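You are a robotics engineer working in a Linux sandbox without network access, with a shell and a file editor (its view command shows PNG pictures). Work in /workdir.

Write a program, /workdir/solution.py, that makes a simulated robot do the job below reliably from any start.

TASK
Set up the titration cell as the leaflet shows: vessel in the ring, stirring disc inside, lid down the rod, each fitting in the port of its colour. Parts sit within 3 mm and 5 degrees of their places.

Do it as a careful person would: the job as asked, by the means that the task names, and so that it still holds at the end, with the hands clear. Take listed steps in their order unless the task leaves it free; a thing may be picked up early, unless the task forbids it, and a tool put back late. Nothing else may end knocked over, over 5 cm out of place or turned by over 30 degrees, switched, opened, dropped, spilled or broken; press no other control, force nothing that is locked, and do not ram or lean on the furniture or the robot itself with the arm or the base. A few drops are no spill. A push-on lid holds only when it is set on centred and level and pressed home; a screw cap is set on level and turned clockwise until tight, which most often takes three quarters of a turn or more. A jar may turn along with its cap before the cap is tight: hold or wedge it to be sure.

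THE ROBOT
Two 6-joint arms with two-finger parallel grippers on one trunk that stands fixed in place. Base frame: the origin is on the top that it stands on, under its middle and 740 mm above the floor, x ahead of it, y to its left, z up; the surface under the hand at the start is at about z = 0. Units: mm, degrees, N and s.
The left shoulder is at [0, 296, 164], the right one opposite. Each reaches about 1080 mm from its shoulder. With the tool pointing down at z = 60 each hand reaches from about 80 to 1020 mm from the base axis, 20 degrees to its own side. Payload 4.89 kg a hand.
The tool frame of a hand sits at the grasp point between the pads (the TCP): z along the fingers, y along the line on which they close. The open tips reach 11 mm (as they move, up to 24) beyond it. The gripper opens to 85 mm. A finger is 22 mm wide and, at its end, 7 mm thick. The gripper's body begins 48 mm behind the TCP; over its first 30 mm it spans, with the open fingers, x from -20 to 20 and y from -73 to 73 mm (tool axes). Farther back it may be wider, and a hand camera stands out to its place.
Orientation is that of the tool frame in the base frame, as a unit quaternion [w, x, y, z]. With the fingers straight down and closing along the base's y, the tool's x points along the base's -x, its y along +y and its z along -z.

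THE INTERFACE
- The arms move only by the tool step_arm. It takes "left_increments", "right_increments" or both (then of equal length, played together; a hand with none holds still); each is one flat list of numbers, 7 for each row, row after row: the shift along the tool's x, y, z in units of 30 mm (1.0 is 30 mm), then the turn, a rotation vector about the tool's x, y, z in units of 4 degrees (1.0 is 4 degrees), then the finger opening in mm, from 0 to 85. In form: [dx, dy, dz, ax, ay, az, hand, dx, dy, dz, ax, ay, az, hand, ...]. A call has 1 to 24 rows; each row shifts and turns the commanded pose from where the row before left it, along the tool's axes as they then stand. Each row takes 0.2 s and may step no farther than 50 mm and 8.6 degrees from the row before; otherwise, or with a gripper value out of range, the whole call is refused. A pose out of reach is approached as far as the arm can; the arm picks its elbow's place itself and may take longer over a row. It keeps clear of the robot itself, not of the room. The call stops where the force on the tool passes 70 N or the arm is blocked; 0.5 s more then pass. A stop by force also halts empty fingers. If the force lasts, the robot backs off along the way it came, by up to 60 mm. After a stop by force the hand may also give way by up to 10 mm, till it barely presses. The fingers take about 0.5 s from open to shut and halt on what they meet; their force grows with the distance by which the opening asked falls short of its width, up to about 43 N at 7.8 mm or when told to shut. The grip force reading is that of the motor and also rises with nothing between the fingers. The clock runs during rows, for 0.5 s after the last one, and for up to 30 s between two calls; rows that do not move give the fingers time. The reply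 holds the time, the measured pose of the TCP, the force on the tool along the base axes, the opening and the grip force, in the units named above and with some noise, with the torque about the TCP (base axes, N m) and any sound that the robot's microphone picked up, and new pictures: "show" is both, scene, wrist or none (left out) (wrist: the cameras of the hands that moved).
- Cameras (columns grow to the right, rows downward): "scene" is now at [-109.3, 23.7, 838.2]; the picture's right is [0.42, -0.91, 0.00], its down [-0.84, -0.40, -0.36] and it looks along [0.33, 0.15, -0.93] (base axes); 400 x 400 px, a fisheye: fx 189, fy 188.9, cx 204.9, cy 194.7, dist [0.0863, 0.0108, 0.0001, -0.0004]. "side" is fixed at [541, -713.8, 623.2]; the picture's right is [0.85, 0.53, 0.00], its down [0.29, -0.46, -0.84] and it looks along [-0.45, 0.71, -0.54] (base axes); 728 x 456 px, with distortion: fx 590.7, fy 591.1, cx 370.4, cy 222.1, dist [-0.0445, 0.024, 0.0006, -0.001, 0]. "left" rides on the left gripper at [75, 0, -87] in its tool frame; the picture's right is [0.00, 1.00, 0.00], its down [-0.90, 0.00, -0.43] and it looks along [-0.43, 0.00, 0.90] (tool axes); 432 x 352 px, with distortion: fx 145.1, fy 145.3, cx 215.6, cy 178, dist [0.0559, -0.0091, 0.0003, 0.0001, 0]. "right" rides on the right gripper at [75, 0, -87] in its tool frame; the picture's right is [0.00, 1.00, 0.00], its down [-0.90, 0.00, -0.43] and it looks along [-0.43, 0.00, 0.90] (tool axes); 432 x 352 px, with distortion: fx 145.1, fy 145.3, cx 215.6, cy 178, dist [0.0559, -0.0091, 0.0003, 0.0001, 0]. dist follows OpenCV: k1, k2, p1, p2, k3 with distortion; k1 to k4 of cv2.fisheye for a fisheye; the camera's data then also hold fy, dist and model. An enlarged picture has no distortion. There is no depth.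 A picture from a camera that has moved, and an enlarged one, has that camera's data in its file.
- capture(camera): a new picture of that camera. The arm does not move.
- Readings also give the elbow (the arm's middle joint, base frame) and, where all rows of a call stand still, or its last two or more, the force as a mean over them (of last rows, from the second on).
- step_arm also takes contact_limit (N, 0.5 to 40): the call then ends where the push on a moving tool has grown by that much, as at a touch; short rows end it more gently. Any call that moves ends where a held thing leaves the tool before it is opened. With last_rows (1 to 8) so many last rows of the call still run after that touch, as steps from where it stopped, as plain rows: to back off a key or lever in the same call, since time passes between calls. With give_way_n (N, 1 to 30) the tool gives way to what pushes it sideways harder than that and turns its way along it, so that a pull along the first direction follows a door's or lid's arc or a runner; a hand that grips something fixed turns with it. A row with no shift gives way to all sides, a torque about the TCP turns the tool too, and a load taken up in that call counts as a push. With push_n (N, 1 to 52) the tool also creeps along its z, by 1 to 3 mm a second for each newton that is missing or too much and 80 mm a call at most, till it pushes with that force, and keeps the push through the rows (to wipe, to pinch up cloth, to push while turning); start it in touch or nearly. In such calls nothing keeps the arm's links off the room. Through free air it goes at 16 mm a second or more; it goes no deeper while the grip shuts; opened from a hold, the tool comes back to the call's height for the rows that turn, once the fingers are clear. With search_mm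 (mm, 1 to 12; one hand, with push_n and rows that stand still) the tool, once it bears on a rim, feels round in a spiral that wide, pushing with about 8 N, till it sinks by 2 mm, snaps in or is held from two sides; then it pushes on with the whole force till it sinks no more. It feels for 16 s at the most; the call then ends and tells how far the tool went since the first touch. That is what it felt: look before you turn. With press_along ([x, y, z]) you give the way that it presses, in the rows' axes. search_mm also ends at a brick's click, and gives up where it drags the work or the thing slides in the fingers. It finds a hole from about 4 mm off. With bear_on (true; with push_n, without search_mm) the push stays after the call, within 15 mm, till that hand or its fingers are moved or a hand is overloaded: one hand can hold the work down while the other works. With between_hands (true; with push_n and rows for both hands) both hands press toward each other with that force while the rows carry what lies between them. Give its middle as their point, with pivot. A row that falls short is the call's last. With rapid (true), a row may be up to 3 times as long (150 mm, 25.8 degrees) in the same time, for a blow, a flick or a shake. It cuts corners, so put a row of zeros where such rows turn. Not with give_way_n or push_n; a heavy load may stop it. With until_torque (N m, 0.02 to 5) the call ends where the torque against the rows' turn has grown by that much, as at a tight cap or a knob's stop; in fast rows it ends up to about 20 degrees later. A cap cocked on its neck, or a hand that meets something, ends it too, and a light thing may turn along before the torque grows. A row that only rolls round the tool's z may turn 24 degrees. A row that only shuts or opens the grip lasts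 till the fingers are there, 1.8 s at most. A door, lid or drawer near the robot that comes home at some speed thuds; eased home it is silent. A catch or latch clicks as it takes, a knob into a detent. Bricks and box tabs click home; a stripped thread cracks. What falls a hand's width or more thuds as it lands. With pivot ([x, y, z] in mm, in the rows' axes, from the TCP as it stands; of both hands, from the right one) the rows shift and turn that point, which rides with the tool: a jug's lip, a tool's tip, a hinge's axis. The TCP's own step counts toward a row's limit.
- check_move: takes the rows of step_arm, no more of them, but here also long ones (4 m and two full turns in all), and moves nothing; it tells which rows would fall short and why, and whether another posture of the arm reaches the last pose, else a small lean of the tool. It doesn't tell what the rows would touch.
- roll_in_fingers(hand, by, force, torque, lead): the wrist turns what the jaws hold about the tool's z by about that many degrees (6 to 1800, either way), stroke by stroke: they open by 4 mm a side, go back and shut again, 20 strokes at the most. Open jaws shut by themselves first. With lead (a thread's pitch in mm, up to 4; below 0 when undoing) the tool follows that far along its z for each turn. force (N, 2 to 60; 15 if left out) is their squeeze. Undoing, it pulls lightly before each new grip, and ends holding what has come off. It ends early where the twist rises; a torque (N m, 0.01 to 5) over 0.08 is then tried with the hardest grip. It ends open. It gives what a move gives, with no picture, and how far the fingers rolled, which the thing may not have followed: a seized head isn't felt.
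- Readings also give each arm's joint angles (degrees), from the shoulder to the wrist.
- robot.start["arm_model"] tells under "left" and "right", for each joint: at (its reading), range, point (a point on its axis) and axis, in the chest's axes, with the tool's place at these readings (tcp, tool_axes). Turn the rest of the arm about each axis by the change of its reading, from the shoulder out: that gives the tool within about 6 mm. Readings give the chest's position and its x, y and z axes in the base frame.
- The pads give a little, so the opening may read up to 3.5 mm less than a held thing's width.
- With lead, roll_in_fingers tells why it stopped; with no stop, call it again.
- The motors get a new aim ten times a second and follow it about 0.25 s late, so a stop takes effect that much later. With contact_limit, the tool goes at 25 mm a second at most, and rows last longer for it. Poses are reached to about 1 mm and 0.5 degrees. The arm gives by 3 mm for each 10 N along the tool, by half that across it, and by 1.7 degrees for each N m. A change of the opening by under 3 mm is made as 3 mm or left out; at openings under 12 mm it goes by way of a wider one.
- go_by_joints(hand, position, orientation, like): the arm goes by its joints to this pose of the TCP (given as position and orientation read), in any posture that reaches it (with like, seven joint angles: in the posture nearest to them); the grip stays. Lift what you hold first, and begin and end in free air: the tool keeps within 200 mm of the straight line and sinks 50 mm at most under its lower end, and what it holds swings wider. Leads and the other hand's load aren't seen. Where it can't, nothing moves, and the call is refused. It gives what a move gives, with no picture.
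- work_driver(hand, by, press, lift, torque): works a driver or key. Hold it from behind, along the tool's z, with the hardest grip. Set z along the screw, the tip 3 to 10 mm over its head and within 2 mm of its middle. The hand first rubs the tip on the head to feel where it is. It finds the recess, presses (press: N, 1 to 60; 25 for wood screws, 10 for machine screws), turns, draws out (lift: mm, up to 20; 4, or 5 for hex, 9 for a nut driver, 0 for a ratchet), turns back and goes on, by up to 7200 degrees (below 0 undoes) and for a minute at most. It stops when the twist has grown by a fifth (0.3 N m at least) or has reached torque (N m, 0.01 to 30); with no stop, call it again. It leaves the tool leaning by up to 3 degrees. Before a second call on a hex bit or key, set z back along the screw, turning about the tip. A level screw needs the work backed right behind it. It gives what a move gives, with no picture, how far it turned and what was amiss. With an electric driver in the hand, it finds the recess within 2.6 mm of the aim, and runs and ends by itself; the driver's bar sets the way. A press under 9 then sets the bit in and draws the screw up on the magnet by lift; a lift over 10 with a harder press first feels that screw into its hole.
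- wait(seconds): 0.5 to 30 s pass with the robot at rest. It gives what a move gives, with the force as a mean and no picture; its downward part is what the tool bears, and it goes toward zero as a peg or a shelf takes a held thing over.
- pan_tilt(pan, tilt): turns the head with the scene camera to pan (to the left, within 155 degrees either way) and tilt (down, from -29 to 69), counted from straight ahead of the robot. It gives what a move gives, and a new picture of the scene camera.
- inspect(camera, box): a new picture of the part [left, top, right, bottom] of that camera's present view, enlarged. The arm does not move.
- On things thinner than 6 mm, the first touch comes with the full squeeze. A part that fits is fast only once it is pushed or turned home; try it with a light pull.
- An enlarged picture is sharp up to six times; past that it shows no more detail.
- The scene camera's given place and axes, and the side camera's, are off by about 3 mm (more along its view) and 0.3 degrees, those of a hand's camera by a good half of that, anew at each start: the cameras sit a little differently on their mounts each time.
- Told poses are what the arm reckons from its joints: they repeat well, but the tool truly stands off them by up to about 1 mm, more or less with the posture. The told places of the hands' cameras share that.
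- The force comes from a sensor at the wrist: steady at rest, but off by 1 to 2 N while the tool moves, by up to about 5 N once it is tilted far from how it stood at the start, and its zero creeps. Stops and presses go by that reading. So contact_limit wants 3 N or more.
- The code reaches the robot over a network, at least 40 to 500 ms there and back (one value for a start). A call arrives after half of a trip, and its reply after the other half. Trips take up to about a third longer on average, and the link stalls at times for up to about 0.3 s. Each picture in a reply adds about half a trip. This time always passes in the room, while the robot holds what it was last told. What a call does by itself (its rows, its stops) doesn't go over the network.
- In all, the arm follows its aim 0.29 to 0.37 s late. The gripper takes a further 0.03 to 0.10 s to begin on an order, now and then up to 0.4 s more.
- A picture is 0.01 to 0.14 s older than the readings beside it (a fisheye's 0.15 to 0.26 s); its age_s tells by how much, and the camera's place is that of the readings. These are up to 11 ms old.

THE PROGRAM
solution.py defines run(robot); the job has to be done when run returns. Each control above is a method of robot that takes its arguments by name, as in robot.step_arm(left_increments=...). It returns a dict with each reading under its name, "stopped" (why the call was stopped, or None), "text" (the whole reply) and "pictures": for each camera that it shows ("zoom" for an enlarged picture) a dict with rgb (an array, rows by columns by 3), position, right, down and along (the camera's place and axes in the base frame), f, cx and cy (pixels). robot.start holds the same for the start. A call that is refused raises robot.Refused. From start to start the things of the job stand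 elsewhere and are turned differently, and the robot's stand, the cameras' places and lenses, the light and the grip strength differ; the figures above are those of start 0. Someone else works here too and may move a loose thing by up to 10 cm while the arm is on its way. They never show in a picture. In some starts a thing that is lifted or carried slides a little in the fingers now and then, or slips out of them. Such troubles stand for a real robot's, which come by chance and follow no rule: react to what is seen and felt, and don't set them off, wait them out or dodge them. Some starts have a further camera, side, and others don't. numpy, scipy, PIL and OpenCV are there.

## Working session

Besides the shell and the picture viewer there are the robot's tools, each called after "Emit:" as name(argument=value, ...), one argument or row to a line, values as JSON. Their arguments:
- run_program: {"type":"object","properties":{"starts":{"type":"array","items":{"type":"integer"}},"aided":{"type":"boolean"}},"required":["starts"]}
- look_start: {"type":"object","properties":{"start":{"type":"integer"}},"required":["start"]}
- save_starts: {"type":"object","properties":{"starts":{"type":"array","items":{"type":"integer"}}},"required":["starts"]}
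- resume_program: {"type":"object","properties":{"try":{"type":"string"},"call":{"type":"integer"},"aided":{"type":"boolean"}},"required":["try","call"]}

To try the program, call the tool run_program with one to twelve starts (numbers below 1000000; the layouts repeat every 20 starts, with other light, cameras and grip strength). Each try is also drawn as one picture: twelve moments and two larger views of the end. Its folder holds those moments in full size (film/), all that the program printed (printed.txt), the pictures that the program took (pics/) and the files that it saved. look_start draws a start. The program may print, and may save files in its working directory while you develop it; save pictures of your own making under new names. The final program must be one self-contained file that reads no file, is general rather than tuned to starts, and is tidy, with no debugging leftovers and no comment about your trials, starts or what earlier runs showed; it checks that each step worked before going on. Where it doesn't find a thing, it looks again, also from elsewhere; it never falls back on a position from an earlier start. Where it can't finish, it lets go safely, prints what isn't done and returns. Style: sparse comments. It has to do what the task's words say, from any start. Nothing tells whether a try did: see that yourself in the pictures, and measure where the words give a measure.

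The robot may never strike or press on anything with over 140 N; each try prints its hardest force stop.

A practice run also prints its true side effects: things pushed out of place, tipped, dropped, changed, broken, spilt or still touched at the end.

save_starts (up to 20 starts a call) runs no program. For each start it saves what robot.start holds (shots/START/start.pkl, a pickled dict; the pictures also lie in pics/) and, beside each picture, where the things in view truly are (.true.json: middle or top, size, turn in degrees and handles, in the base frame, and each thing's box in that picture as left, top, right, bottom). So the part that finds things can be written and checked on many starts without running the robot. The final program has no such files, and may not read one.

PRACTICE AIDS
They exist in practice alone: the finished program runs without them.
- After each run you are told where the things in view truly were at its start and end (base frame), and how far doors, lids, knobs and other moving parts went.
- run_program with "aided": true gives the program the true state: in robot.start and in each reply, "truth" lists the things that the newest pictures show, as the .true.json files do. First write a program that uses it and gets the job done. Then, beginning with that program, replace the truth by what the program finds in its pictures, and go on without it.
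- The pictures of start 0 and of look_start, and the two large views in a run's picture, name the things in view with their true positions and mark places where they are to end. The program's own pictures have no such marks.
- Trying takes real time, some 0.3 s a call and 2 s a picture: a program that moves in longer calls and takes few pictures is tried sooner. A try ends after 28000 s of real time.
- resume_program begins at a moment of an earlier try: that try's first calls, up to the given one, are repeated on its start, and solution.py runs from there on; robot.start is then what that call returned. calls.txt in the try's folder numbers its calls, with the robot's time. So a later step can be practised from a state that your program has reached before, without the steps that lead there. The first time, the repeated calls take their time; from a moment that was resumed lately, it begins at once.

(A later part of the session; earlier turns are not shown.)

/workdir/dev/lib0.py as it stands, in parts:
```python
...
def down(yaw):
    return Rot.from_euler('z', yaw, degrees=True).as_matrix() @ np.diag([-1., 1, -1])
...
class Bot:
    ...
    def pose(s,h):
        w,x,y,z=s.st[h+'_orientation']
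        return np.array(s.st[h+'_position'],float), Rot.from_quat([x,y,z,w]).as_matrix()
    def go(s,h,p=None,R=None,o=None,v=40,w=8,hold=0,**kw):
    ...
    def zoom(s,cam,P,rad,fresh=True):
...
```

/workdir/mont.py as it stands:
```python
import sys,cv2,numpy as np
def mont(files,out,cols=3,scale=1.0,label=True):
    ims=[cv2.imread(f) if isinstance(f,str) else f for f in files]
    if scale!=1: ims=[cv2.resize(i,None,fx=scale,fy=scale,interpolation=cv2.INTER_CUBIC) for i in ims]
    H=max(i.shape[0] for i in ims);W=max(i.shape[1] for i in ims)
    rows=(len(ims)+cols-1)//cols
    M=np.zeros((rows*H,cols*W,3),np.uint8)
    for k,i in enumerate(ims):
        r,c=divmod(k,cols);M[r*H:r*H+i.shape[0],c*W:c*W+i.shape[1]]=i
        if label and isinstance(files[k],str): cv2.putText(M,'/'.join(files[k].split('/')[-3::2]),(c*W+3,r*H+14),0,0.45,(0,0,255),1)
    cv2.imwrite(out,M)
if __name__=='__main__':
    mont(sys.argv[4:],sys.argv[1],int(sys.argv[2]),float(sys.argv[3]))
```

View /workdir/runs/012_start18/film.png

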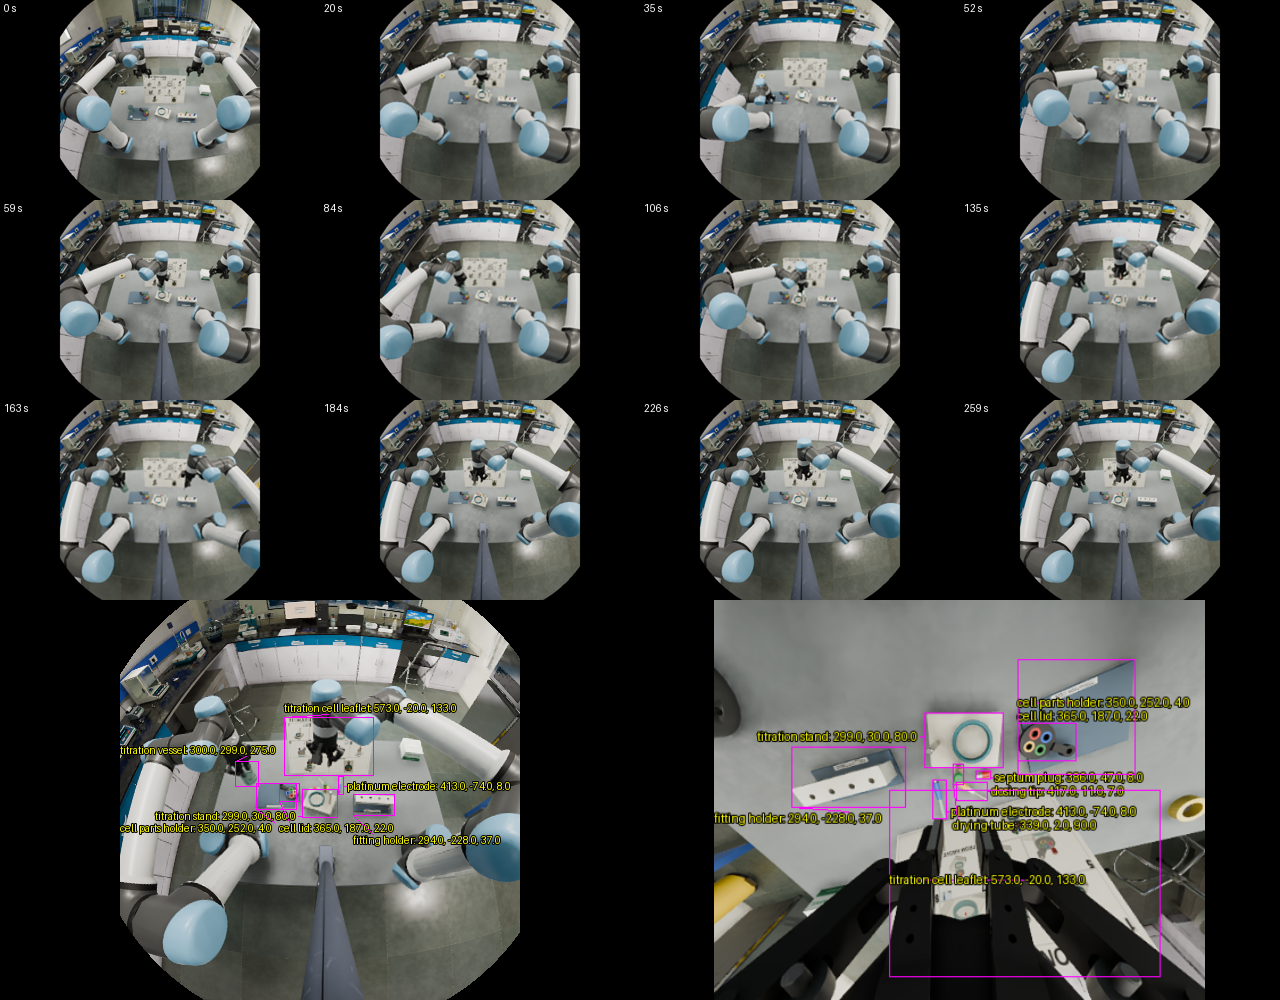

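```bash
cd /workdir; python3 - <<'EOF'
import pickle
from mont import mont
o=pickle.load(open('runs/012_start18/out.pkl','rb'))
print(list(o))
ks=['vessel','vessel2','vessel3','disc','disc2','disc3','septum plug','dosing tip','platinum electrode','drying tube','septum plug0','drying tube0']
mont([o[k][0]['rgb'][...,::-1] for k in ks],'v/a.png',4)
ks=['disc2s','septum plugs','dosing tips','platinum electrodes','drying tubes']
mont([o[k][0]['rgb'][...,::-1] for k in ks],'v/b.png',3,0.8)
EOF
```

```text
['vessel', 'vessel2', 'vessel3', 'disc', 'disc2', 'disc2s', 'disc3', 'lid', 'lid2s', 'lid3s', 'septum plug0', 'septum plug', 'septum plugs', 'septum plug2', 'dosing tip0', 'dosing tip', 'dosing tips', 'dosing tip2', 'platinum electrode0', 'platinum electrode', 'platinum electrodes', 'platinum electrode2', 'drying tube0', 'drying tube', 'drying tubes', 'drying tube2', 'end']
```

View /workdir/v/a.png

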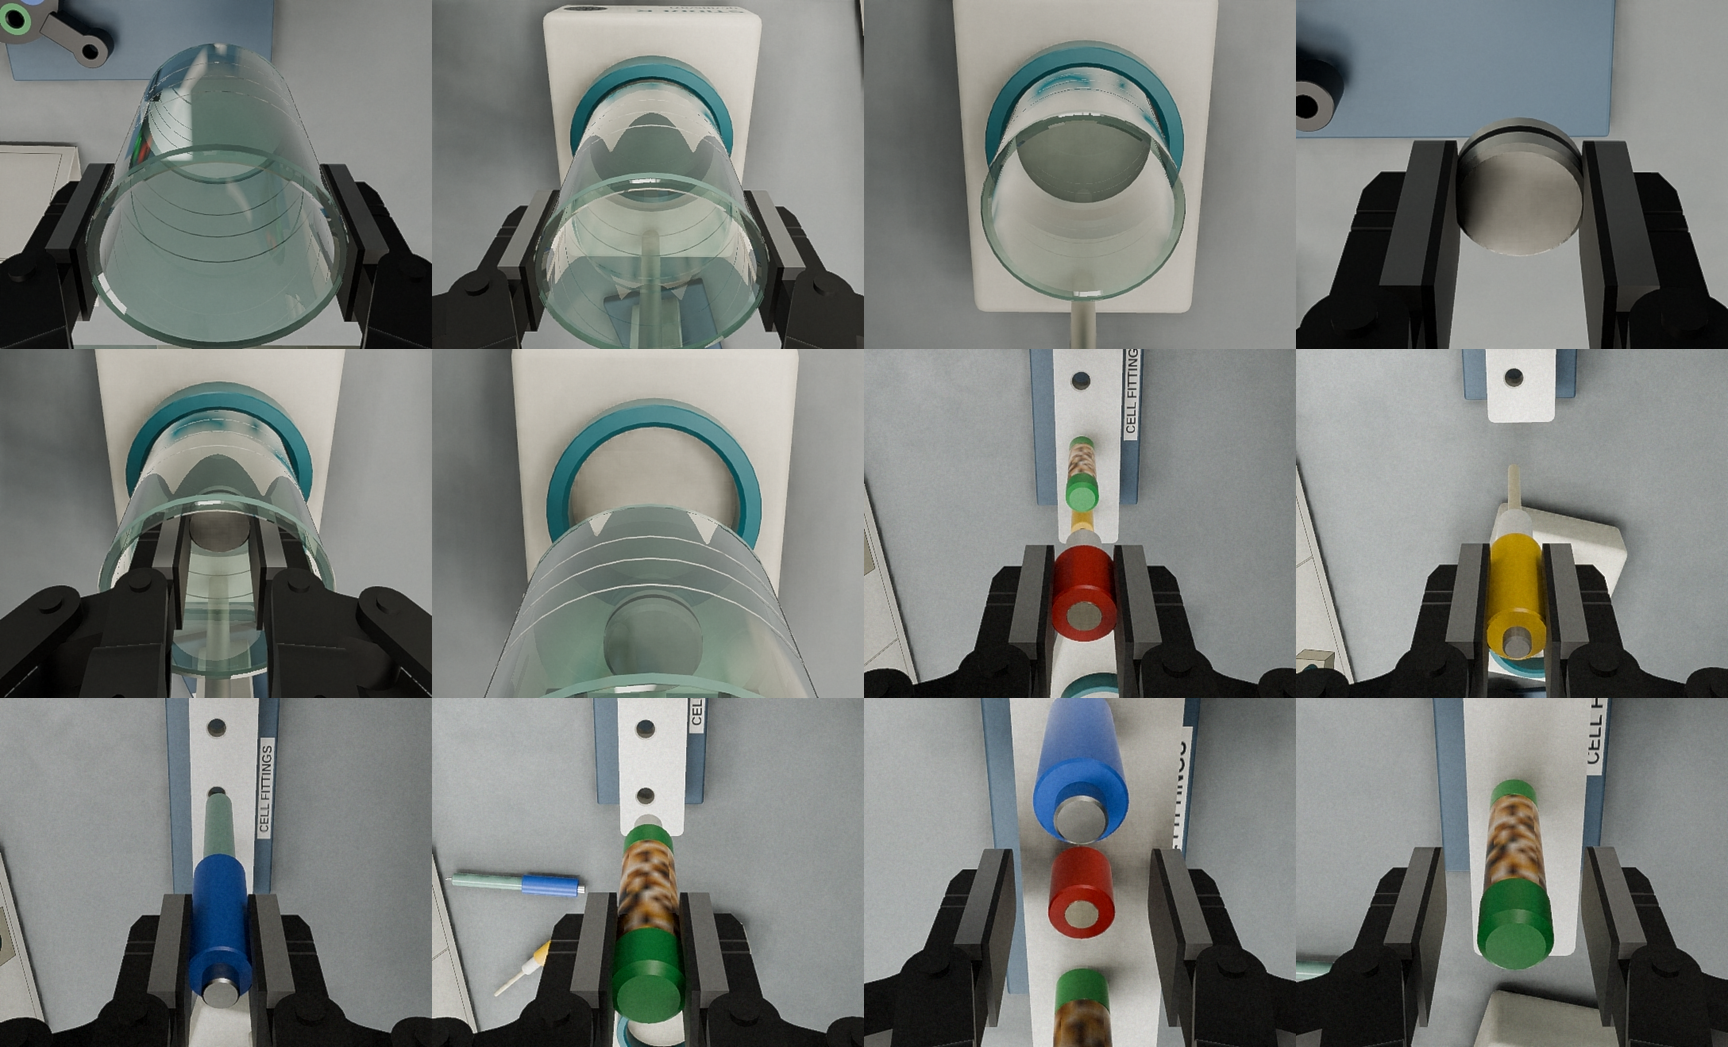

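View /workdir/v/b.png

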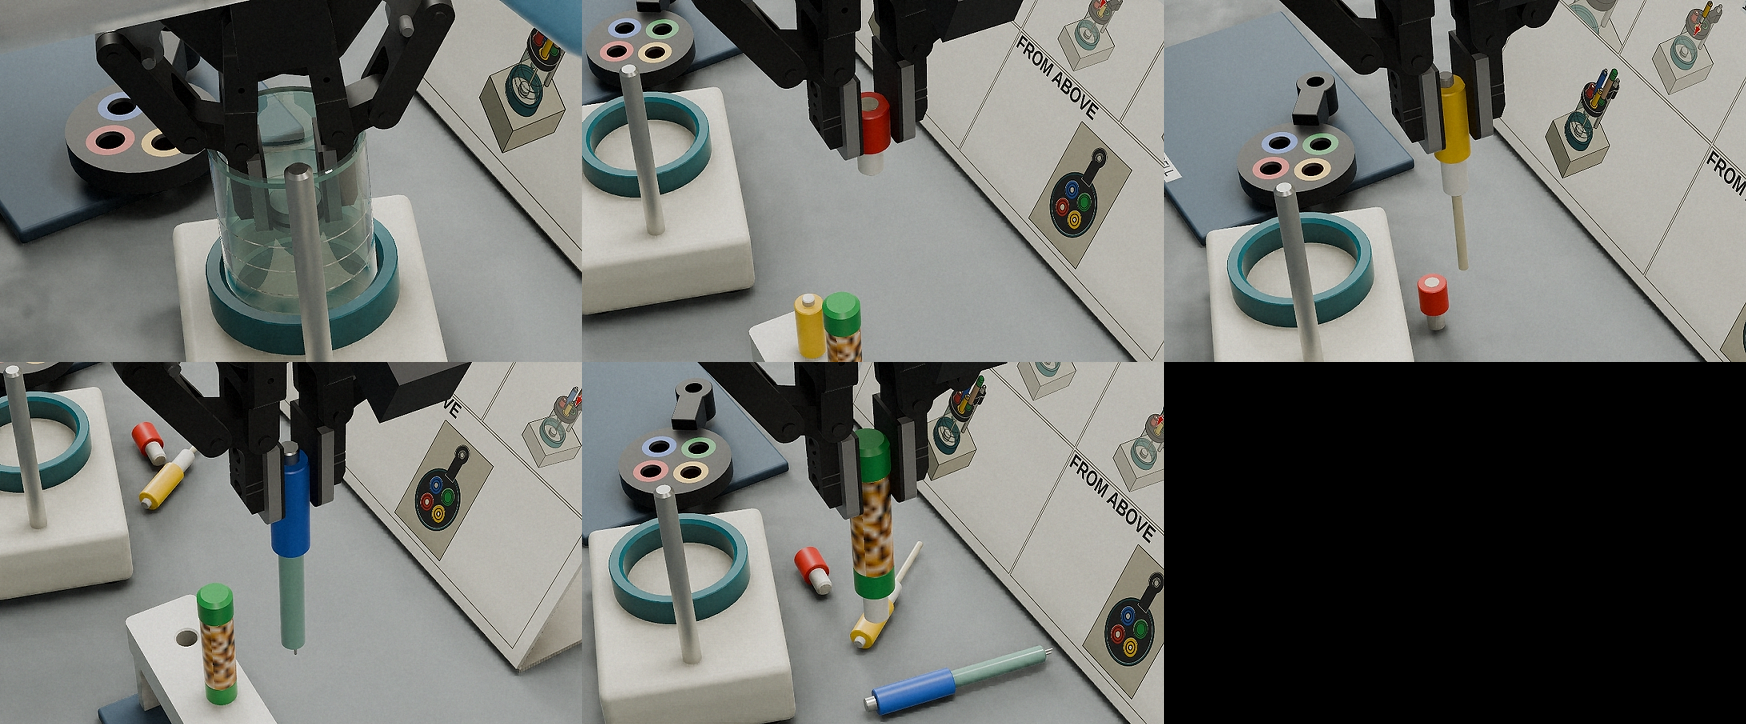

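```bash
cd /workdir; cat > dev/e8.py <<'EOF'
def run(robot):
    b=Bot(robot)
    T=b.truth
    out={}
    rng=np.random.default_rng(int(abs(robot.start['left_position'][1])*10))
    for h in ('left','right'):
        p,R=b.pose(h); b.go(h,[p[0],p[1],max(p[2],330)]); 
    b.go('right',[330,-300,330],down(0),v=48)
    b.go('left',[330,270,330],down(0),v=48)
    c=lambda n:np.array(T[n]['centre'],float)
    def rec(name,h,P,rad,fresh=False):
        if not fresh:
            q=dict(robot.start['pictures'][h]); p,R=b.pose(h)
            q['position']=p+R@np.array([75,0,-87.]); q['right']=R[:,1]; q['down']=R@np.array([-.903,0,-.43]); q['along']=R@np.array([-.43,0,.903])
            b.pic[h]=q
        z=b.zoom(h,P,rad,fresh); out[name]=(z,h,b.pose(h))
    rec('S_tray','left',[290,270,0],250,True)
    rec('S_rack','right',[290,-300,60],220,True)
    b.go('right',[400,-450,400],v=48)
    b.go('left',[330,0,330],v=48)
    rec('S_stand','left',[290,-20,40],220)
    def views(h,name,P,rad,yaws,z=190,extra=None):
        base=np.array([60,420 if h=='left' else -420])
        xy=P[:2]+rng.normal(0,5,2); d=xy-base; r=np.linalg.norm(d)
        if r<250: xy=base+d/r*250
        for i,y in enumerate(yaws):
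            zz=z if np.isscalar(z) else z[i]
            b.go(h,[xy[0],xy[1],zz],down(y),v=48,w=8.5)
            rec((name,i),h,P+rng.normal(0,3,3),rad)
    a=np.radians(T['titration stand']['yaw']); S=c('titration stand')+np.array([np.sin(a),-np.cos(a),0])*15; S[2]=85
    views('left','stand',S,95,(-135,-45,45,125),(190,240,190,240))
    b.go('left',R=down(40),w=8.5)
    views('left','lid',c('cell lid'),70,(40,-30))
    views('left','vessel',c('titration vessel'),65,(-30,40,110))
    views('left','disc',c('stirring disc'),35,(40,-30))
    b.go('left',[330,270,330],v=48)
    b.go('right',[330,-300,260],v=48)
    views('right','rack',(c('septum plug')+c('drying tube'))/2,95,(-30,30),z=210)
    views('right','red',c('septum plug')+[0,0,10],40,(0,),z=200)
    views('right','yellow',c('dosing tip')+[0,0,30],40,(0,),z=200)
    out['truth']=T
    pickle.dump(out,open('out.pkl','wb'))
EOF
cat dev/lib0.py dev/e8.py > solution.py
```

```text
(no output)
```

Emit:
run_program(
  starts=[20,21,22,23,24,25,26,27,28,29],
  aided=true,
)

```text
start 20: the program ran to its end; ended at 55 s after 44 calls; force stops 0; side effects: none; picture: runs/013_start20/film.png
truly, at the start (base frame, mm): titration stand middle [287.0, -49.0, 80.0], turned -96.0 degrees; titration vessel middle [302.0, 262.0, 48.0], turned -74.0 degrees; stirring disc middle [234.0, 328.0, 11.0], turned 167.0 degrees; cell lid middle [272.0, 139.0, 22.0], turned 152.0 degrees; septum plug middle [275.0, -266.0, 76.0], turned -76.0 degrees; dosing tip middle [254.0, -185.0, 61.0], turned -76.0 degrees; platinum electrode middle [285.0, -307.0, 69.0], turned -76.0 degrees; drying tube middle [264.0, -226.0, 102.0], turned -76.0 degrees; titration cell leaflet middle [546.0, 41.0, 133.0],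 turned -89.0 degrees; lens wipe box middle [590.0, -510.0, 35.0], turned -97.0 degrees; fitting holder middle [265.0, -247.0, 37.0], turned -76.0 degrees
truly, at the end (base frame, mm): titration stand middle [287.0, -49.0, 80.0], turned -96.0 degrees; titration vessel middle [302.0, 262.0, 48.0], turned -74.0 degrees; stirring disc middle [234.0, 328.0, 11.0], turned 167.0 degrees; cell lid middle [272.0, 139.0, 22.0], turned 152.0 degrees; septum plug middle [275.0, -266.0, 76.0], turned -76.0 degrees; dosing tip middle [254.0, -185.0, 61.0], turned -76.0 degrees; platinum electrode middle [285.0, -307.0, 69.0], turned -76.0 degrees; drying tube middle [264.0, -226.0, 102.0], turned -76.0 degrees; fitting holder middle [265.0, -247.0, 37.0], turned -76.0 degrees; cell parts holder middle [246.0, 212.0, 4.0], turned -98.0 degrees; titration cell leaflet middle [546.0, 41.0, 133.0], turned -89.0 degrees

start 21: the program ran to its end; ended at 60 s after 44 calls; force stops 0; side effects: none; picture: runs/013_start21/film.png
truly, at the start (base frame, mm): titration stand middle [323.0, -80.0, 80.0], turned 44.0 degrees; titration vessel middle [375.0, 277.0, 46.0], turned 40.0 degrees; stirring disc middle [299.0, 222.0, 13.0], turned -88.0 degrees; cell lid middle [329.0, 117.0, 22.0], turned 52.0 degrees; septum plug middle [302.0, -312.0, 76.0], turned -88.0 degrees; dosing tip middle [298.0, -228.0, 61.0], turned -88.0 degrees; platinum electrode middle [304.0, -354.0, 69.0], turned -88.0 degrees; drying tube middle [300.0, -270.0, 102.0], turned -88.0 degrees; titration cell leaflet middle [550.0, -23.0, 133.0], turned -94.0 degrees; lens wipe box middle [640.0, -560.0, 35.0], turned -97.0 degrees; fitting holder middle [297.0, -291.0, 37.0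], turned -88.0 degrees; cell parts holder middle [339.0, 163.0, 4.0], turned -88.0 degrees
truly, at the end (base frame, mm): titration stand middle [323.0, -80.0, 80.0], turned 44.0 degrees; titration vessel middle [375.0, 277.0, 46.0], turned 40.0 degrees; stirring disc middle [299.0, 222.0, 13.0], turned -88.0 degrees; cell lid middle [329.0, 117.0, 22.0], turned 52.0 degrees; septum plug middle [302.0, -312.0, 76.0], turned -88.0 degrees; dosing tip middle [298.0, -228.0, 61.0], turned -88.0 degrees; platinum electrode middle [304.0, -354.0, 69.0], turned -88.0 degrees; drying tube middle [300.0, -270.0, 102.0], turned -88.0 degrees; fitting holder middle [297.0, -291.0, 37.0], turned -88.0 degrees; titration cell leaflet middle [550.0, -23.0, 133.0], turned -94.0 degrees; cell parts holder middle [339.0, 163.0, 4.0], turned -88.0 degrees

start 22: the program ran to its end; ended at 52 s after 44 calls; force stops 0; side effects: none; picture: runs/013_start22/film.png
truly, at the start (base frame, mm): titration stand middle [343.0, -50.0, 80.0], turned 19.0 degrees; titration vessel middle [361.0, 283.0, 48.0], turned -113.0 degrees; cell lid middle [293.0, 121.0, 22.0], turned -115.0 degrees; septum plug middle [308.0, -312.0, 76.0], turned -104.0 degrees; dosing tip middle [329.0, -231.0, 61.0], turned -104.0 degrees; platinum electrode middle [298.0, -353.0, 69.0], turned -104.0 degrees; drying tube middle [319.0, -272.0, 102.0], turned -104.0 degrees; titration cell leaflet middle [583.0, 35.0, 133.0], turned -89.0 degrees; lens wipe box middle [640.0, -560.0, 35.0], turned -97.0 degrees; cell parts holder middle [298.0, 203.0, 4.0], turned -100.0 degrees
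truly, at the end (base frame, mm): titration stand middle [414.0, -90.0, 80.0], turned 20.0 degrees; titration vessel middle [361.0, 283.0, 48.0], turned -113.0 degrees; stirring disc middle [280.0, 253.0, 13.0], turned 61.0 degrees; cell lid middle [293.0, 121.0, 22.0], turned -115.0 degrees; septum plug middle [308.0, -312.0, 76.0], turned -104.0 degrees; dosing tip middle [329.0, -231.0, 61.0], turned -104.0 degrees; platinum electrode middle [298.0, -353.0, 69.0], turned -104.0 degrees; drying tube middle [319.0, -272.0, 102.0], turned -104.0 degrees; fitting holder middle [310.0, -291.0, 37.0], turned -104.0 degrees; cell parts holder middle [298.0, 203.0, 4.0], turned -100.0 degrees; titration cell leaflet middle [583.0, 35.0, 133.0], turned -89.0 degrees

start 23: the program ran to its end; ended at 57 s after 44 calls; force stops 0; side effects: none; picture: runs/013_start23/film.png
truly, at the start (base frame, mm): titration stand middle [353.0, -49.0, 80.0], turned -113.0 degrees; titration vessel middle [376.0, 301.0, 46.0], turned -47.0 degrees; stirring disc middle [283.0, 251.0, 13.0], turned -92.0 degrees; cell lid middle [325.0, 118.0, 22.0], turned -80.0 degrees; septum plug middle [311.0, -348.0, 76.0], turned -115.0 degrees; dosing tip middle [347.0, -272.0, 61.0], turned -115.0 degrees; platinum electrode middle [293.0, -386.0, 69.0], turned -115.0 degrees; drying tube middle [329.0, -310.0, 102.0], turned -115.0 degrees; titration cell leaflet middle [590.0, -25.0, 133.0], turned -94.0 degrees; lens wipe box middle [640.0, -560.0, 35.0], turned -97.0 degrees; fitting holder middle [317.0, -327.0, 37.0], turned -115.0 degrees; cell parts holder middle [320.0, 190.0, 4.0], turned -92.0 degrees
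truly, at the end (base frame, mm): titration stand middle [353.0, -49.0, 80.0], turned -113.0 degrees; titration vessel middle [376.0, 301.0, 46.0], turned -47.0 degrees; stirring disc middle [283.0, 251.0, 13.0], turned -92.0 degrees; cell lid middle [325.0, 118.0, 22.0], turned -80.0 degrees; septum plug middle [311.0, -348.0, 76.0], turned -115.0 degrees; dosing tip middle [347.0, -272.0, 61.0], turned -115.0 degrees; platinum electrode middle [293.0, -386.0, 69.0], turned -115.0 degrees; drying tube middle [329.0, -310.0, 102.0], turned -115.0 degrees; fitting holder middle [317.0, -327.0, 37.0], turned -115.0 degrees; cell parts holder middle [320.0, 190.0, 4.0], turned -92.0 degrees; titration cell leaflet middle [590.0, -25.0, 133.0], turned -94.0 degrees; lens wipe box middle [640.0, -560.0, 35.0], turned -97.0 degrees

start 24: the program ran to its end; ended at 58 s after 44 calls; force stops 0; side effects: none; picture: runs/013_start24/film.png
truly, at the start (base frame, mm): titration stand middle [293.0, -14.0, 80.0], turned 111.0 degrees; titration vessel middle [372.0, 364.0, 48.0], turned 126.0 degrees; stirring disc middle [299.0, 312.0, 13.0], turned -75.0 degrees; cell lid middle [342.0, 246.0, 22.0], turned -57.0 degrees; septum plug middle [334.0, -266.0, 76.0], turned -113.0 degrees; dosing tip middle [367.0, -189.0, 61.0], turned -113.0 degrees; platinum electrode middle [317.0, -304.0, 69.0], turned -113.0 degrees; drying tube middle [351.0, -227.0, 102.0], turned -113.0 degrees; titration cell leaflet middle [592.0, -44.0, 133.0], turned -85.0 degrees; lens wipe box middle [640.0, -460.0, 35.0], turned -97.0 degrees; cell parts holder middle [351.0, 264.0, 4.0], turned -75.0 degrees; fitting holder middle [339.0, -245.0, 37.0], turned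 -113.0 degrees
truly, at the end (base frame, mm): titration stand middle [293.0, -14.0, 80.0], turned 111.0 degrees; titration vessel middle [372.0, 364.0, 48.0], turned 126.0 degrees; stirring disc middle [299.0, 312.0, 13.0], turned -75.0 degrees; cell lid middle [342.0, 246.0, 22.0], turned -57.0 degrees; septum plug middle [334.0, -266.0, 76.0], turned -113.0 degrees; dosing tip middle [367.0, -189.0, 61.0], turned -113.0 degrees; platinum electrode middle [317.0, -304.0, 69.0], turned -113.0 degrees; drying tube middle [351.0, -227.0, 102.0], turned -113.0 degrees; fitting holder middle [339.0, -245.0, 37.0], turned -113.0 degrees; titration cell leaflet middle [592.0, -44.0, 133.0], turned -85.0 degrees; cell parts holder middle [351.0, 264.0, 4.0], turned -75.0 degrees; lens wipe box middle [640.0, -460.0, 35.0], turned -97.0 degrees

start 25: the program ran to its end; ended at 61 s after 44 calls; force stops 0; side effects: none; picture: runs/013_start25/film.png
truly, at the start (base frame, mm): titration stand middle [346.0, 31.0, 80.0], turned 68.0 degrees; titration vessel middle [367.0, 351.0, 48.0], turned 57.0 degrees; stirring disc middle [274.0, 314.0, 13.0], turned -87.0 degrees; cell lid middle [279.0, 185.0, 22.0], turned -29.0 degrees; septum plug middle [297.0, -268.0, 76.0], turned -82.0 degrees; dosing tip middle [285.0, -185.0, 61.0], turned -82.0 degrees; platinum electrode middle [303.0, -310.0, 69.0], turned -82.0 degrees; drying tube middle [291.0, -227.0, 102.0], turned -82.0 degrees; titration cell leaflet middle [619.0, 14.0, 133.0], turned -91.0 degrees; lens wipe box middle [640.0, -460.0, 35.0], turned -97.0 degrees; fitting holder middle [290.0, -248.0, 37.0], turned -82.0 degrees; cell parts holder middle [315.0, 256.0, 4.0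], turned -87.0 degrees
truly, at the end (base frame, mm): titration stand middle [346.0, 31.0, 80.0], turned 68.0 degrees; titration vessel middle [367.0, 351.0, 48.0], turned 57.0 degrees; stirring disc middle [274.0, 314.0, 13.0], turned -87.0 degrees; cell lid middle [279.0, 185.0, 22.0], turned -29.0 degrees; septum plug middle [297.0, -268.0, 76.0], turned -82.0 degrees; dosing tip middle [285.0, -185.0, 61.0], turned -82.0 degrees; platinum electrode middle [303.0, -310.0, 69.0], turned -82.0 degrees; drying tube middle [291.0, -227.0, 102.0], turned -82.0 degrees; fitting holder middle [290.0, -248.0, 37.0], turned -82.0 degrees; cell parts holder middle [315.0, 256.0, 4.0], turned -87.0 degrees; titration cell leaflet middle [619.0, 14.0, 133.0], turned -91.0 degrees

start 26: the program ran to its end; ended at 70 s after 44 calls; force stops 0; side effects: none; picture: runs/013_start26/film.png
truly, at the start (base frame, mm): titration stand middle [260.0, -21.0, 80.0], turned -115.0 degrees; titration vessel middle [297.0, 274.0, 48.0], turned -97.0 degrees; stirring disc middle [231.0, 282.0, 13.0], turned -97.0 degrees; cell lid middle [239.0, 158.0, 22.0], turned 31.0 degrees; septum plug middle [297.0, -234.0, 76.0], turned -99.0 degrees; dosing tip middle [311.0, -151.0, 61.0], turned -99.0 degrees; platinum electrode middle [290.0, -275.0, 69.0], turned -99.0 degrees; drying tube middle [304.0, -192.0, 102.0], turned -99.0 degrees; titration cell leaflet middle [539.0, -60.0, 133.0], turned -89.0 degrees; lens wipe box middle [590.0, -510.0, 35.0], turned -97.0 degrees; cell parts holder middle [262.0, 218.0, 4.0], turned -97.0 degrees; label tape roll middle [590.0, 490.0, 10.0], turned -90.0 degrees
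truly, at the end (base frame, mm): titration stand middle [260.0, -21.0, 80.0], turned -115.0 degrees; titration vessel middle [297.0, 274.0, 48.0], turned -97.0 degrees; stirring disc middle [231.0, 282.0, 13.0], turned -97.0 degrees; cell lid middle [239.0, 158.0, 22.0], turned 31.0 degrees; septum plug middle [297.0, -234.0, 76.0], turned -99.0 degrees; dosing tip middle [311.0, -151.0, 61.0], turned -99.0 degrees; platinum electrode middle [290.0, -275.0, 69.0], turned -99.0 degrees; drying tube middle [304.0, -192.0, 102.0], turned -99.0 degrees; fitting holder middle [296.0, -212.0, 37.0], turned -99.0 degrees; titration cell leaflet middle [539.0, -60.0, 133.0], turned -89.0 degrees; cell parts holder middle [262.0, 218.0, 4.0], turned -97.0 degrees

start 27: the program ran to its end; ended at 57 s after 44 calls; force stops 0; side effects: none; picture: runs/013_start27/film.png
truly, at the start (base frame, mm): titration stand middle [307.0, -170.0, 80.0], turned 106.0 degrees; titration vessel middle [303.0, 218.0, 48.0], turned -102.0 degrees; stirring disc middle [239.0, 232.0, 13.0], turned -102.0 degrees; cell lid middle [294.0, 101.0, 22.0], turned 114.0 degrees; septum plug middle [307.0, -420.0, 76.0], turned -95.0 degrees; dosing tip middle [314.0, -336.0, 61.0], turned -95.0 degrees; platinum electrode middle [303.0, -461.0, 69.0], turned -95.0 degrees; drying tube middle [311.0, -378.0, 102.0], turned -95.0 degrees; titration cell leaflet middle [534.0, -131.0, 133.0], turned -85.0 degrees; fitting holder middle [305.0, -398.0, 37.0], turned -95.0 degrees; lens wipe box middle [590.0, -610.0, 35.0], turned -97.0 degrees
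truly, at the end (base frame, mm): titration stand middle [307.0, -170.0, 80.0], turned 106.0 degrees; titration vessel middle [303.0, 218.0, 48.0], turned -102.0 degrees; stirring disc middle [239.0, 232.0, 13.0], turned -102.0 degrees; cell lid middle [294.0, 101.0, 22.0], turned 114.0 degrees; septum plug middle [307.0, -420.0, 76.0], turned -95.0 degrees; dosing tip middle [314.0, -336.0, 61.0], turned -95.0 degrees; platinum electrode middle [303.0, -461.0, 69.0], turned -95.0 degrees; drying tube middle [311.0, -378.0, 102.0], turned -95.0 degrees; fitting holder middle [305.0, -398.0, 37.0], turned -95.0 degrees; titration cell leaflet middle [534.0, -131.0, 133.0], turned -85.0 degrees; cell parts holder middle [263.0, 165.0, 4.0], turned -102.0 degrees; lens wipe box middle [590.0, -610.0, 35.0], turned -97.0 degrees; label tape roll middle [590.0, 390.0, 10.0], turned -90.0 degrees

start 28: the program ran to its end; ended at 53 s after 44 calls; force stops 0; side effects: none; picture: runs/013_start28/film.png
truly, at the start (base frame, mm): titration stand middle [335.0, 46.0, 80.0], turned -177.0 degrees; titration vessel middle [341.0, 409.0, 48.0], turned -105.0 degrees; stirring disc middle [277.0, 427.0, 13.0], turned -105.0 degrees; cell lid middle [337.0, 274.0, 22.0], turned 39.0 degrees; septum plug middle [317.0, -181.0, 76.0], turned -76.0 degrees; dosing tip middle [296.0, -99.0, 61.0], turned -76.0 degrees; platinum electrode middle [327.0, -221.0, 69.0], turned -76.0 degrees; drying tube middle [307.0, -140.0, 102.0], turned -76.0 degrees; titration cell leaflet middle [558.0, 166.0, 133.0], turned -97.0 degrees; fitting holder middle [308.0, -161.0, 37.0], turned -76.0 degrees; lens wipe box middle [640.0, -410.0, 35.0], turned -97.0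 degrees; cell parts holder middle [298.0, 359.0, 4.0], turned -105.0 degrees; label tape roll middle [640.0, 590.0, 10.0], turned -90.0 degrees
truly, at the end (base frame, mm): titration stand middle [335.0, 46.0, 80.0], turned -177.0 degrees; titration vessel middle [341.0, 409.0, 48.0], turned -105.0 degrees; stirring disc middle [277.0, 427.0, 13.0], turned -105.0 degrees; cell lid middle [337.0, 274.0, 22.0], turned 39.0 degrees; septum plug middle [317.0, -181.0, 76.0], turned -76.0 degrees; dosing tip middle [296.0, -99.0, 61.0], turned -76.0 degrees; platinum electrode middle [327.0, -221.0, 69.0], turned -76.0 degrees; drying tube middle [307.0, -140.0, 102.0], turned -76.0 degrees; fitting holder middle [308.0, -161.0, 37.0], turned -76.0 degrees; cell parts holder middle [298.0, 359.0, 4.0], turned -105.0 degrees; titration cell leaflet middle [558.0, 166.0, 133.0], turned -97.0 degrees

start 29: the program ran to its end; ended at 66 s after 44 calls; force stops 0; side effects: none; picture: runs/013_start29/film.png
truly, at the start (base frame, mm): titration stand middle [318.0, -26.0, 80.0], turned 105.0 degrees; titration vessel middle [224.0, 282.0, 48.0], turned 107.0 degrees; stirring disc middle [315.0, 264.0, 13.0], turned 12.0 degrees; cell lid middle [246.0, 150.0, 18.0], turned -105.0 degrees; septum plug middle [234.0, -249.0, 76.0], turned -90.0 degrees; dosing tip middle [235.0, -165.0, 61.0], turned -90.0 degrees; platinum electrode middle [234.0, -291.0, 69.0], turned -90.0 degrees; drying tube middle [234.0, -207.0, 102.0], turned -90.0 degrees; titration cell leaflet middle [532.0, 36.0, 133.0], turned -86.0 degrees; lens wipe box middle [590.0, -510.0, 35.0], turned -97.0 degrees
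truly, at the end (base frame, mm): titration stand middle [318.0, -26.0, 80.0], turned 105.0 degrees; titration vessel middle [224.0, 282.0, 48.0], turned 107.0 degrees; stirring disc middle [315.0, 264.0, 13.0], turned 12.0 degrees; cell lid middle [246.0, 150.0, 18.0], turned -105.0 degrees; septum plug middle [234.0, -249.0, 76.0], turned -90.0 degrees; dosing tip middle [235.0, -165.0, 61.0], turned -90.0 degrees; platinum electrode middle [234.0, -291.0, 69.0], turned -90.0 degrees; drying tube middle [234.0, -207.0, 102.0], turned -90.0 degrees; fitting holder middle [230.0, -228.0, 37.0], turned -90.0 degrees; cell parts holder middle [247.0, 266.0, 4.0], turned -79.0 degrees; titration cell leaflet middle [532.0, 36.0, 133.0], turned -86.0 degrees
```

```bash
cd /workdir && ls && ls runs dev && cat dev/lib0.py && cat dev/e8.py && cat mont.py
```

```text
dev
mont.py
pics
runs
shots
solution.py
start0
v
dev:
e1.py
e2.py
e3.py
e4.py
e5.py
e6.py
e7.py
e8.py
geo1.py
geo2.py
geo3.py
lib0.py
q.pkl

runs:
002_start1
003_start1
004_start2
005_start4
006_start6
007_start6
008_start6
009_start6
010_start11
011_start11
012_start18
013_start20
013_start21
013_start22
013_start23
013_start24
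013_start25
013_start26
013_start27
013_start28
013_start29
import numpy as np, cv2, pickle
from scipy.spatial.transform import Rotation as Rot
np.set_printoptions(precision=2, suppress=True, linewidth=160)
def down(yaw):
    return Rot.from_euler('z', yaw, degrees=True).as_matrix() @ np.diag([-1., 1, -1])
def proj(p, P):
    R=np.array([p['right'],p['down'],p['along']])
    c=(np.atleast_2d(P)-p['position'])@R.T
    K=np.array([[p['f'],0,p['cx']],[0,p.get('fy',p['f']),p['cy']],[0,0,1.]])
    if p.get('model')=='fisheye':
        return cv2.fisheye.projectPoints(c.reshape(-1,1,3),np.zeros(3),np.zeros(3),K,np.array(p['dist']))[0].reshape(-1,2)
    return cv2.projectPoints(c.reshape(-1,1,3),np.zeros(3),np.zeros(3),K,np.array(p.get('dist',np.zeros(5)),float))[0].reshape(-1,2)
class Bot:
    def __init__(s, robot):
        s.r=robot; s.st=dict(robot.start); s.pic=dict(robot.start.get('pictures',{})); s.truth={}; s.up(robot.start)
        s.open={h:min(85,s.st[h+'_opening']) for h in ('left','right')}
    def up(s, r):
        s.st.update(r); s.pic.update(r.get('pictures') or {})
        t=r.get('truth')
        if t:
            if isinstance(t,dict): t=t['things']
            for x in t: s.truth[x['name']]=x
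        return r
    def pose(s,h):
        w,x,y,z=s.st[h+'_orientation']
        return np.array(s.st[h+'_position'],float), Rot.from_quat([x,y,z,w]).as_matrix()
    def go(s,h,p=None,R=None,o=None,v=40,w=8,hold=0,**kw):
        p0,R0=s.pose(h)
        p=p0 if p is None else np.array(p,float); R=R0 if R is None else R
        if o is not None: s.open[h]=o
        rv=Rot.from_matrix(R0.T@R).as_rotvec()
        n=int(max(1,np.ceil(np.linalg.norm(p-p0)/v),np.ceil(np.degrees(np.linalg.norm(rv))/w)))
        rows=[];Rc=R0
        for i in range(n):
            rows.append(list(Rc.T@(p-p0)/n/30)+list(np.degrees(rv)/n/4)+[s.open[h]])
            Rc=Rc@Rot.from_rotvec(rv/n).as_matrix()
        rows+= [[0]*6+[s.open[h]]]*hold
        for k in range(0,len(rows),24):
            r=s.up(s.r.step_arm(**{h+'_increments':[float(x) for row in rows[k:k+24] for x in row]},**kw))
            if r['stopped']: print('stopped',r['stopped']); break
        return r
    def zoom(s,cam,P,rad,fresh=True):
        if fresh: s.up(s.r.capture(camera=cam))
        p=s.pic[cam]
        P=np.array(P,float)
        uv=proj(p,[P]+[P+rad*np.array(p[a])*k for a in ('right','down') for k in (-1,1)])
        H,W=p['rgb'].shape[:2]
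        lo=np.maximum(uv.min(0),0);hi=np.minimum(uv.max(0),[W,H])
        r=s.up(s.r.inspect(camera=cam,box=[int(lo[0]),int(lo[1]),int(hi[0]),int(hi[1])]))
        return r['pictures']['zoom']
    def aim(s,h,P,yaw,dist,**kw):
        R=down(yaw); cam=np.array(P)-dist*(R@np.array([-.43,0,.903]))
        return s.go(h,cam-R@np.array([75,0,-87]),R,**kw)
def run(robot):
    b=Bot(robot)
    T=b.truth
    out={}
    rng=np.random.default_rng(int(abs(robot.start['left_position'][1])*10))
    for h in ('left','right'):
        p,R=b.pose(h); b.go(h,[p[0],p[1],max(p[2],330)]); 
    b.go('right',[330,-300,330],down(0),v=48)
    b.go('left',[330,270,330],down(0),v=48)
    c=lambda n:np.array(T[n]['centre'],float)
    def rec(name,h,P,rad,fresh=False):
        if not fresh:
            q=dict(robot.start['pictures'][h]); p,R=b.pose(h)
            q['position']=p+R@np.array([75,0,-87.]); q['right']=R[:,1]; q['down']=R@np.array([-.903,0,-.43]); q['along']=R@np.array([-.43,0,.903])
            b.pic[h]=q
        z=b.zoom(h,P,rad,fresh); out[name]=(z,h,b.pose(h))
    rec('S_tray','left',[290,270,0],250,True)
    rec('S_rack','right',[290,-300,60],220,True)
    b.go('right',[400,-450,400],v=48)
    b.go('left',[330,0,330],v=48)
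    rec('S_stand','left',[290,-20,40],220)
    def views(h,name,P,rad,yaws,z=190,extra=None):
        base=np.array([60,420 if h=='left' else -420])
        xy=P[:2]+rng.normal(0,5,2); d=xy-base; r=np.linalg.norm(d)
        if r<250: xy=base+d/r*250
        for i,y in enumerate(yaws):
            zz=z if np.isscalar(z) else z[i]
            b.go(h,[xy[0],xy[1],zz],down(y),v=48,w=8.5)
            rec((name,i),h,P+rng.normal(0,3,3),rad)
    a=np.radians(T['titration stand']['yaw']); S=c('titration stand')+np.array([np.sin(a),-np.cos(a),0])*15; S[2]=85
    views('left','stand',S,95,(-135,-45,45,125),(190,240,190,240))
    b.go('left',R=down(40),w=8.5)
    views('left','lid',c('cell lid'),70,(40,-30))
    views('left','vessel',c('titration vessel'),65,(-30,40,110))
    views('left','disc',c('stirring disc'),35,(40,-30))
    b.go('left',[330,270,330],v=48)
    b.go('right',[330,-300,260],v=48)
    views('right','rack',(c('septum plug')+c('drying tube'))/2,95,(-30,30),z=210)
    views('right','red',c('septum plug')+[0,0,10],40,(0,),z=200)
    views('right','yellow',c('dosing tip')+[0,0,30],40,(0,),z=200)
    out['truth']=T
    pickle.dump(out,open('out.pkl','wb'))
import sys,cv2,numpy as np
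def mont(files,out,cols=3,scale=1.0,label=True):
    ims=[cv2.imread(f) if isinstance(f,str) else f for f in files]
    if scale!=1: ims=[cv2.resize(i,None,fx=scale,fy=scale,interpolation=cv2.INTER_CUBIC) for i in ims]
    H=max(i.shape[0] for i in ims);W=max(i.shape[1] for i in ims)
    rows=(len(ims)+cols-1)//cols
    M=np.zeros((rows*H,cols*W,3),np.uint8)
    for k,i in enumerate(ims):
        r,c=divmod(k,cols);M[r*H:r*H+i.shape[0],c*W:c*W+i.shape[1]]=i
        if label and isinstance(files[k],str): cv2.putText(M,'/'.join(files[k].split('/')[-3::2]),(c*W+3,r*H+14),0,0.45,(0,0,255),1)
    cv2.imwrite(out,M)
if __name__=='__main__':
    mont(sys.argv[4:],sys.argv[1],int(sys.argv[2]),float(sys.argv[3]))
```

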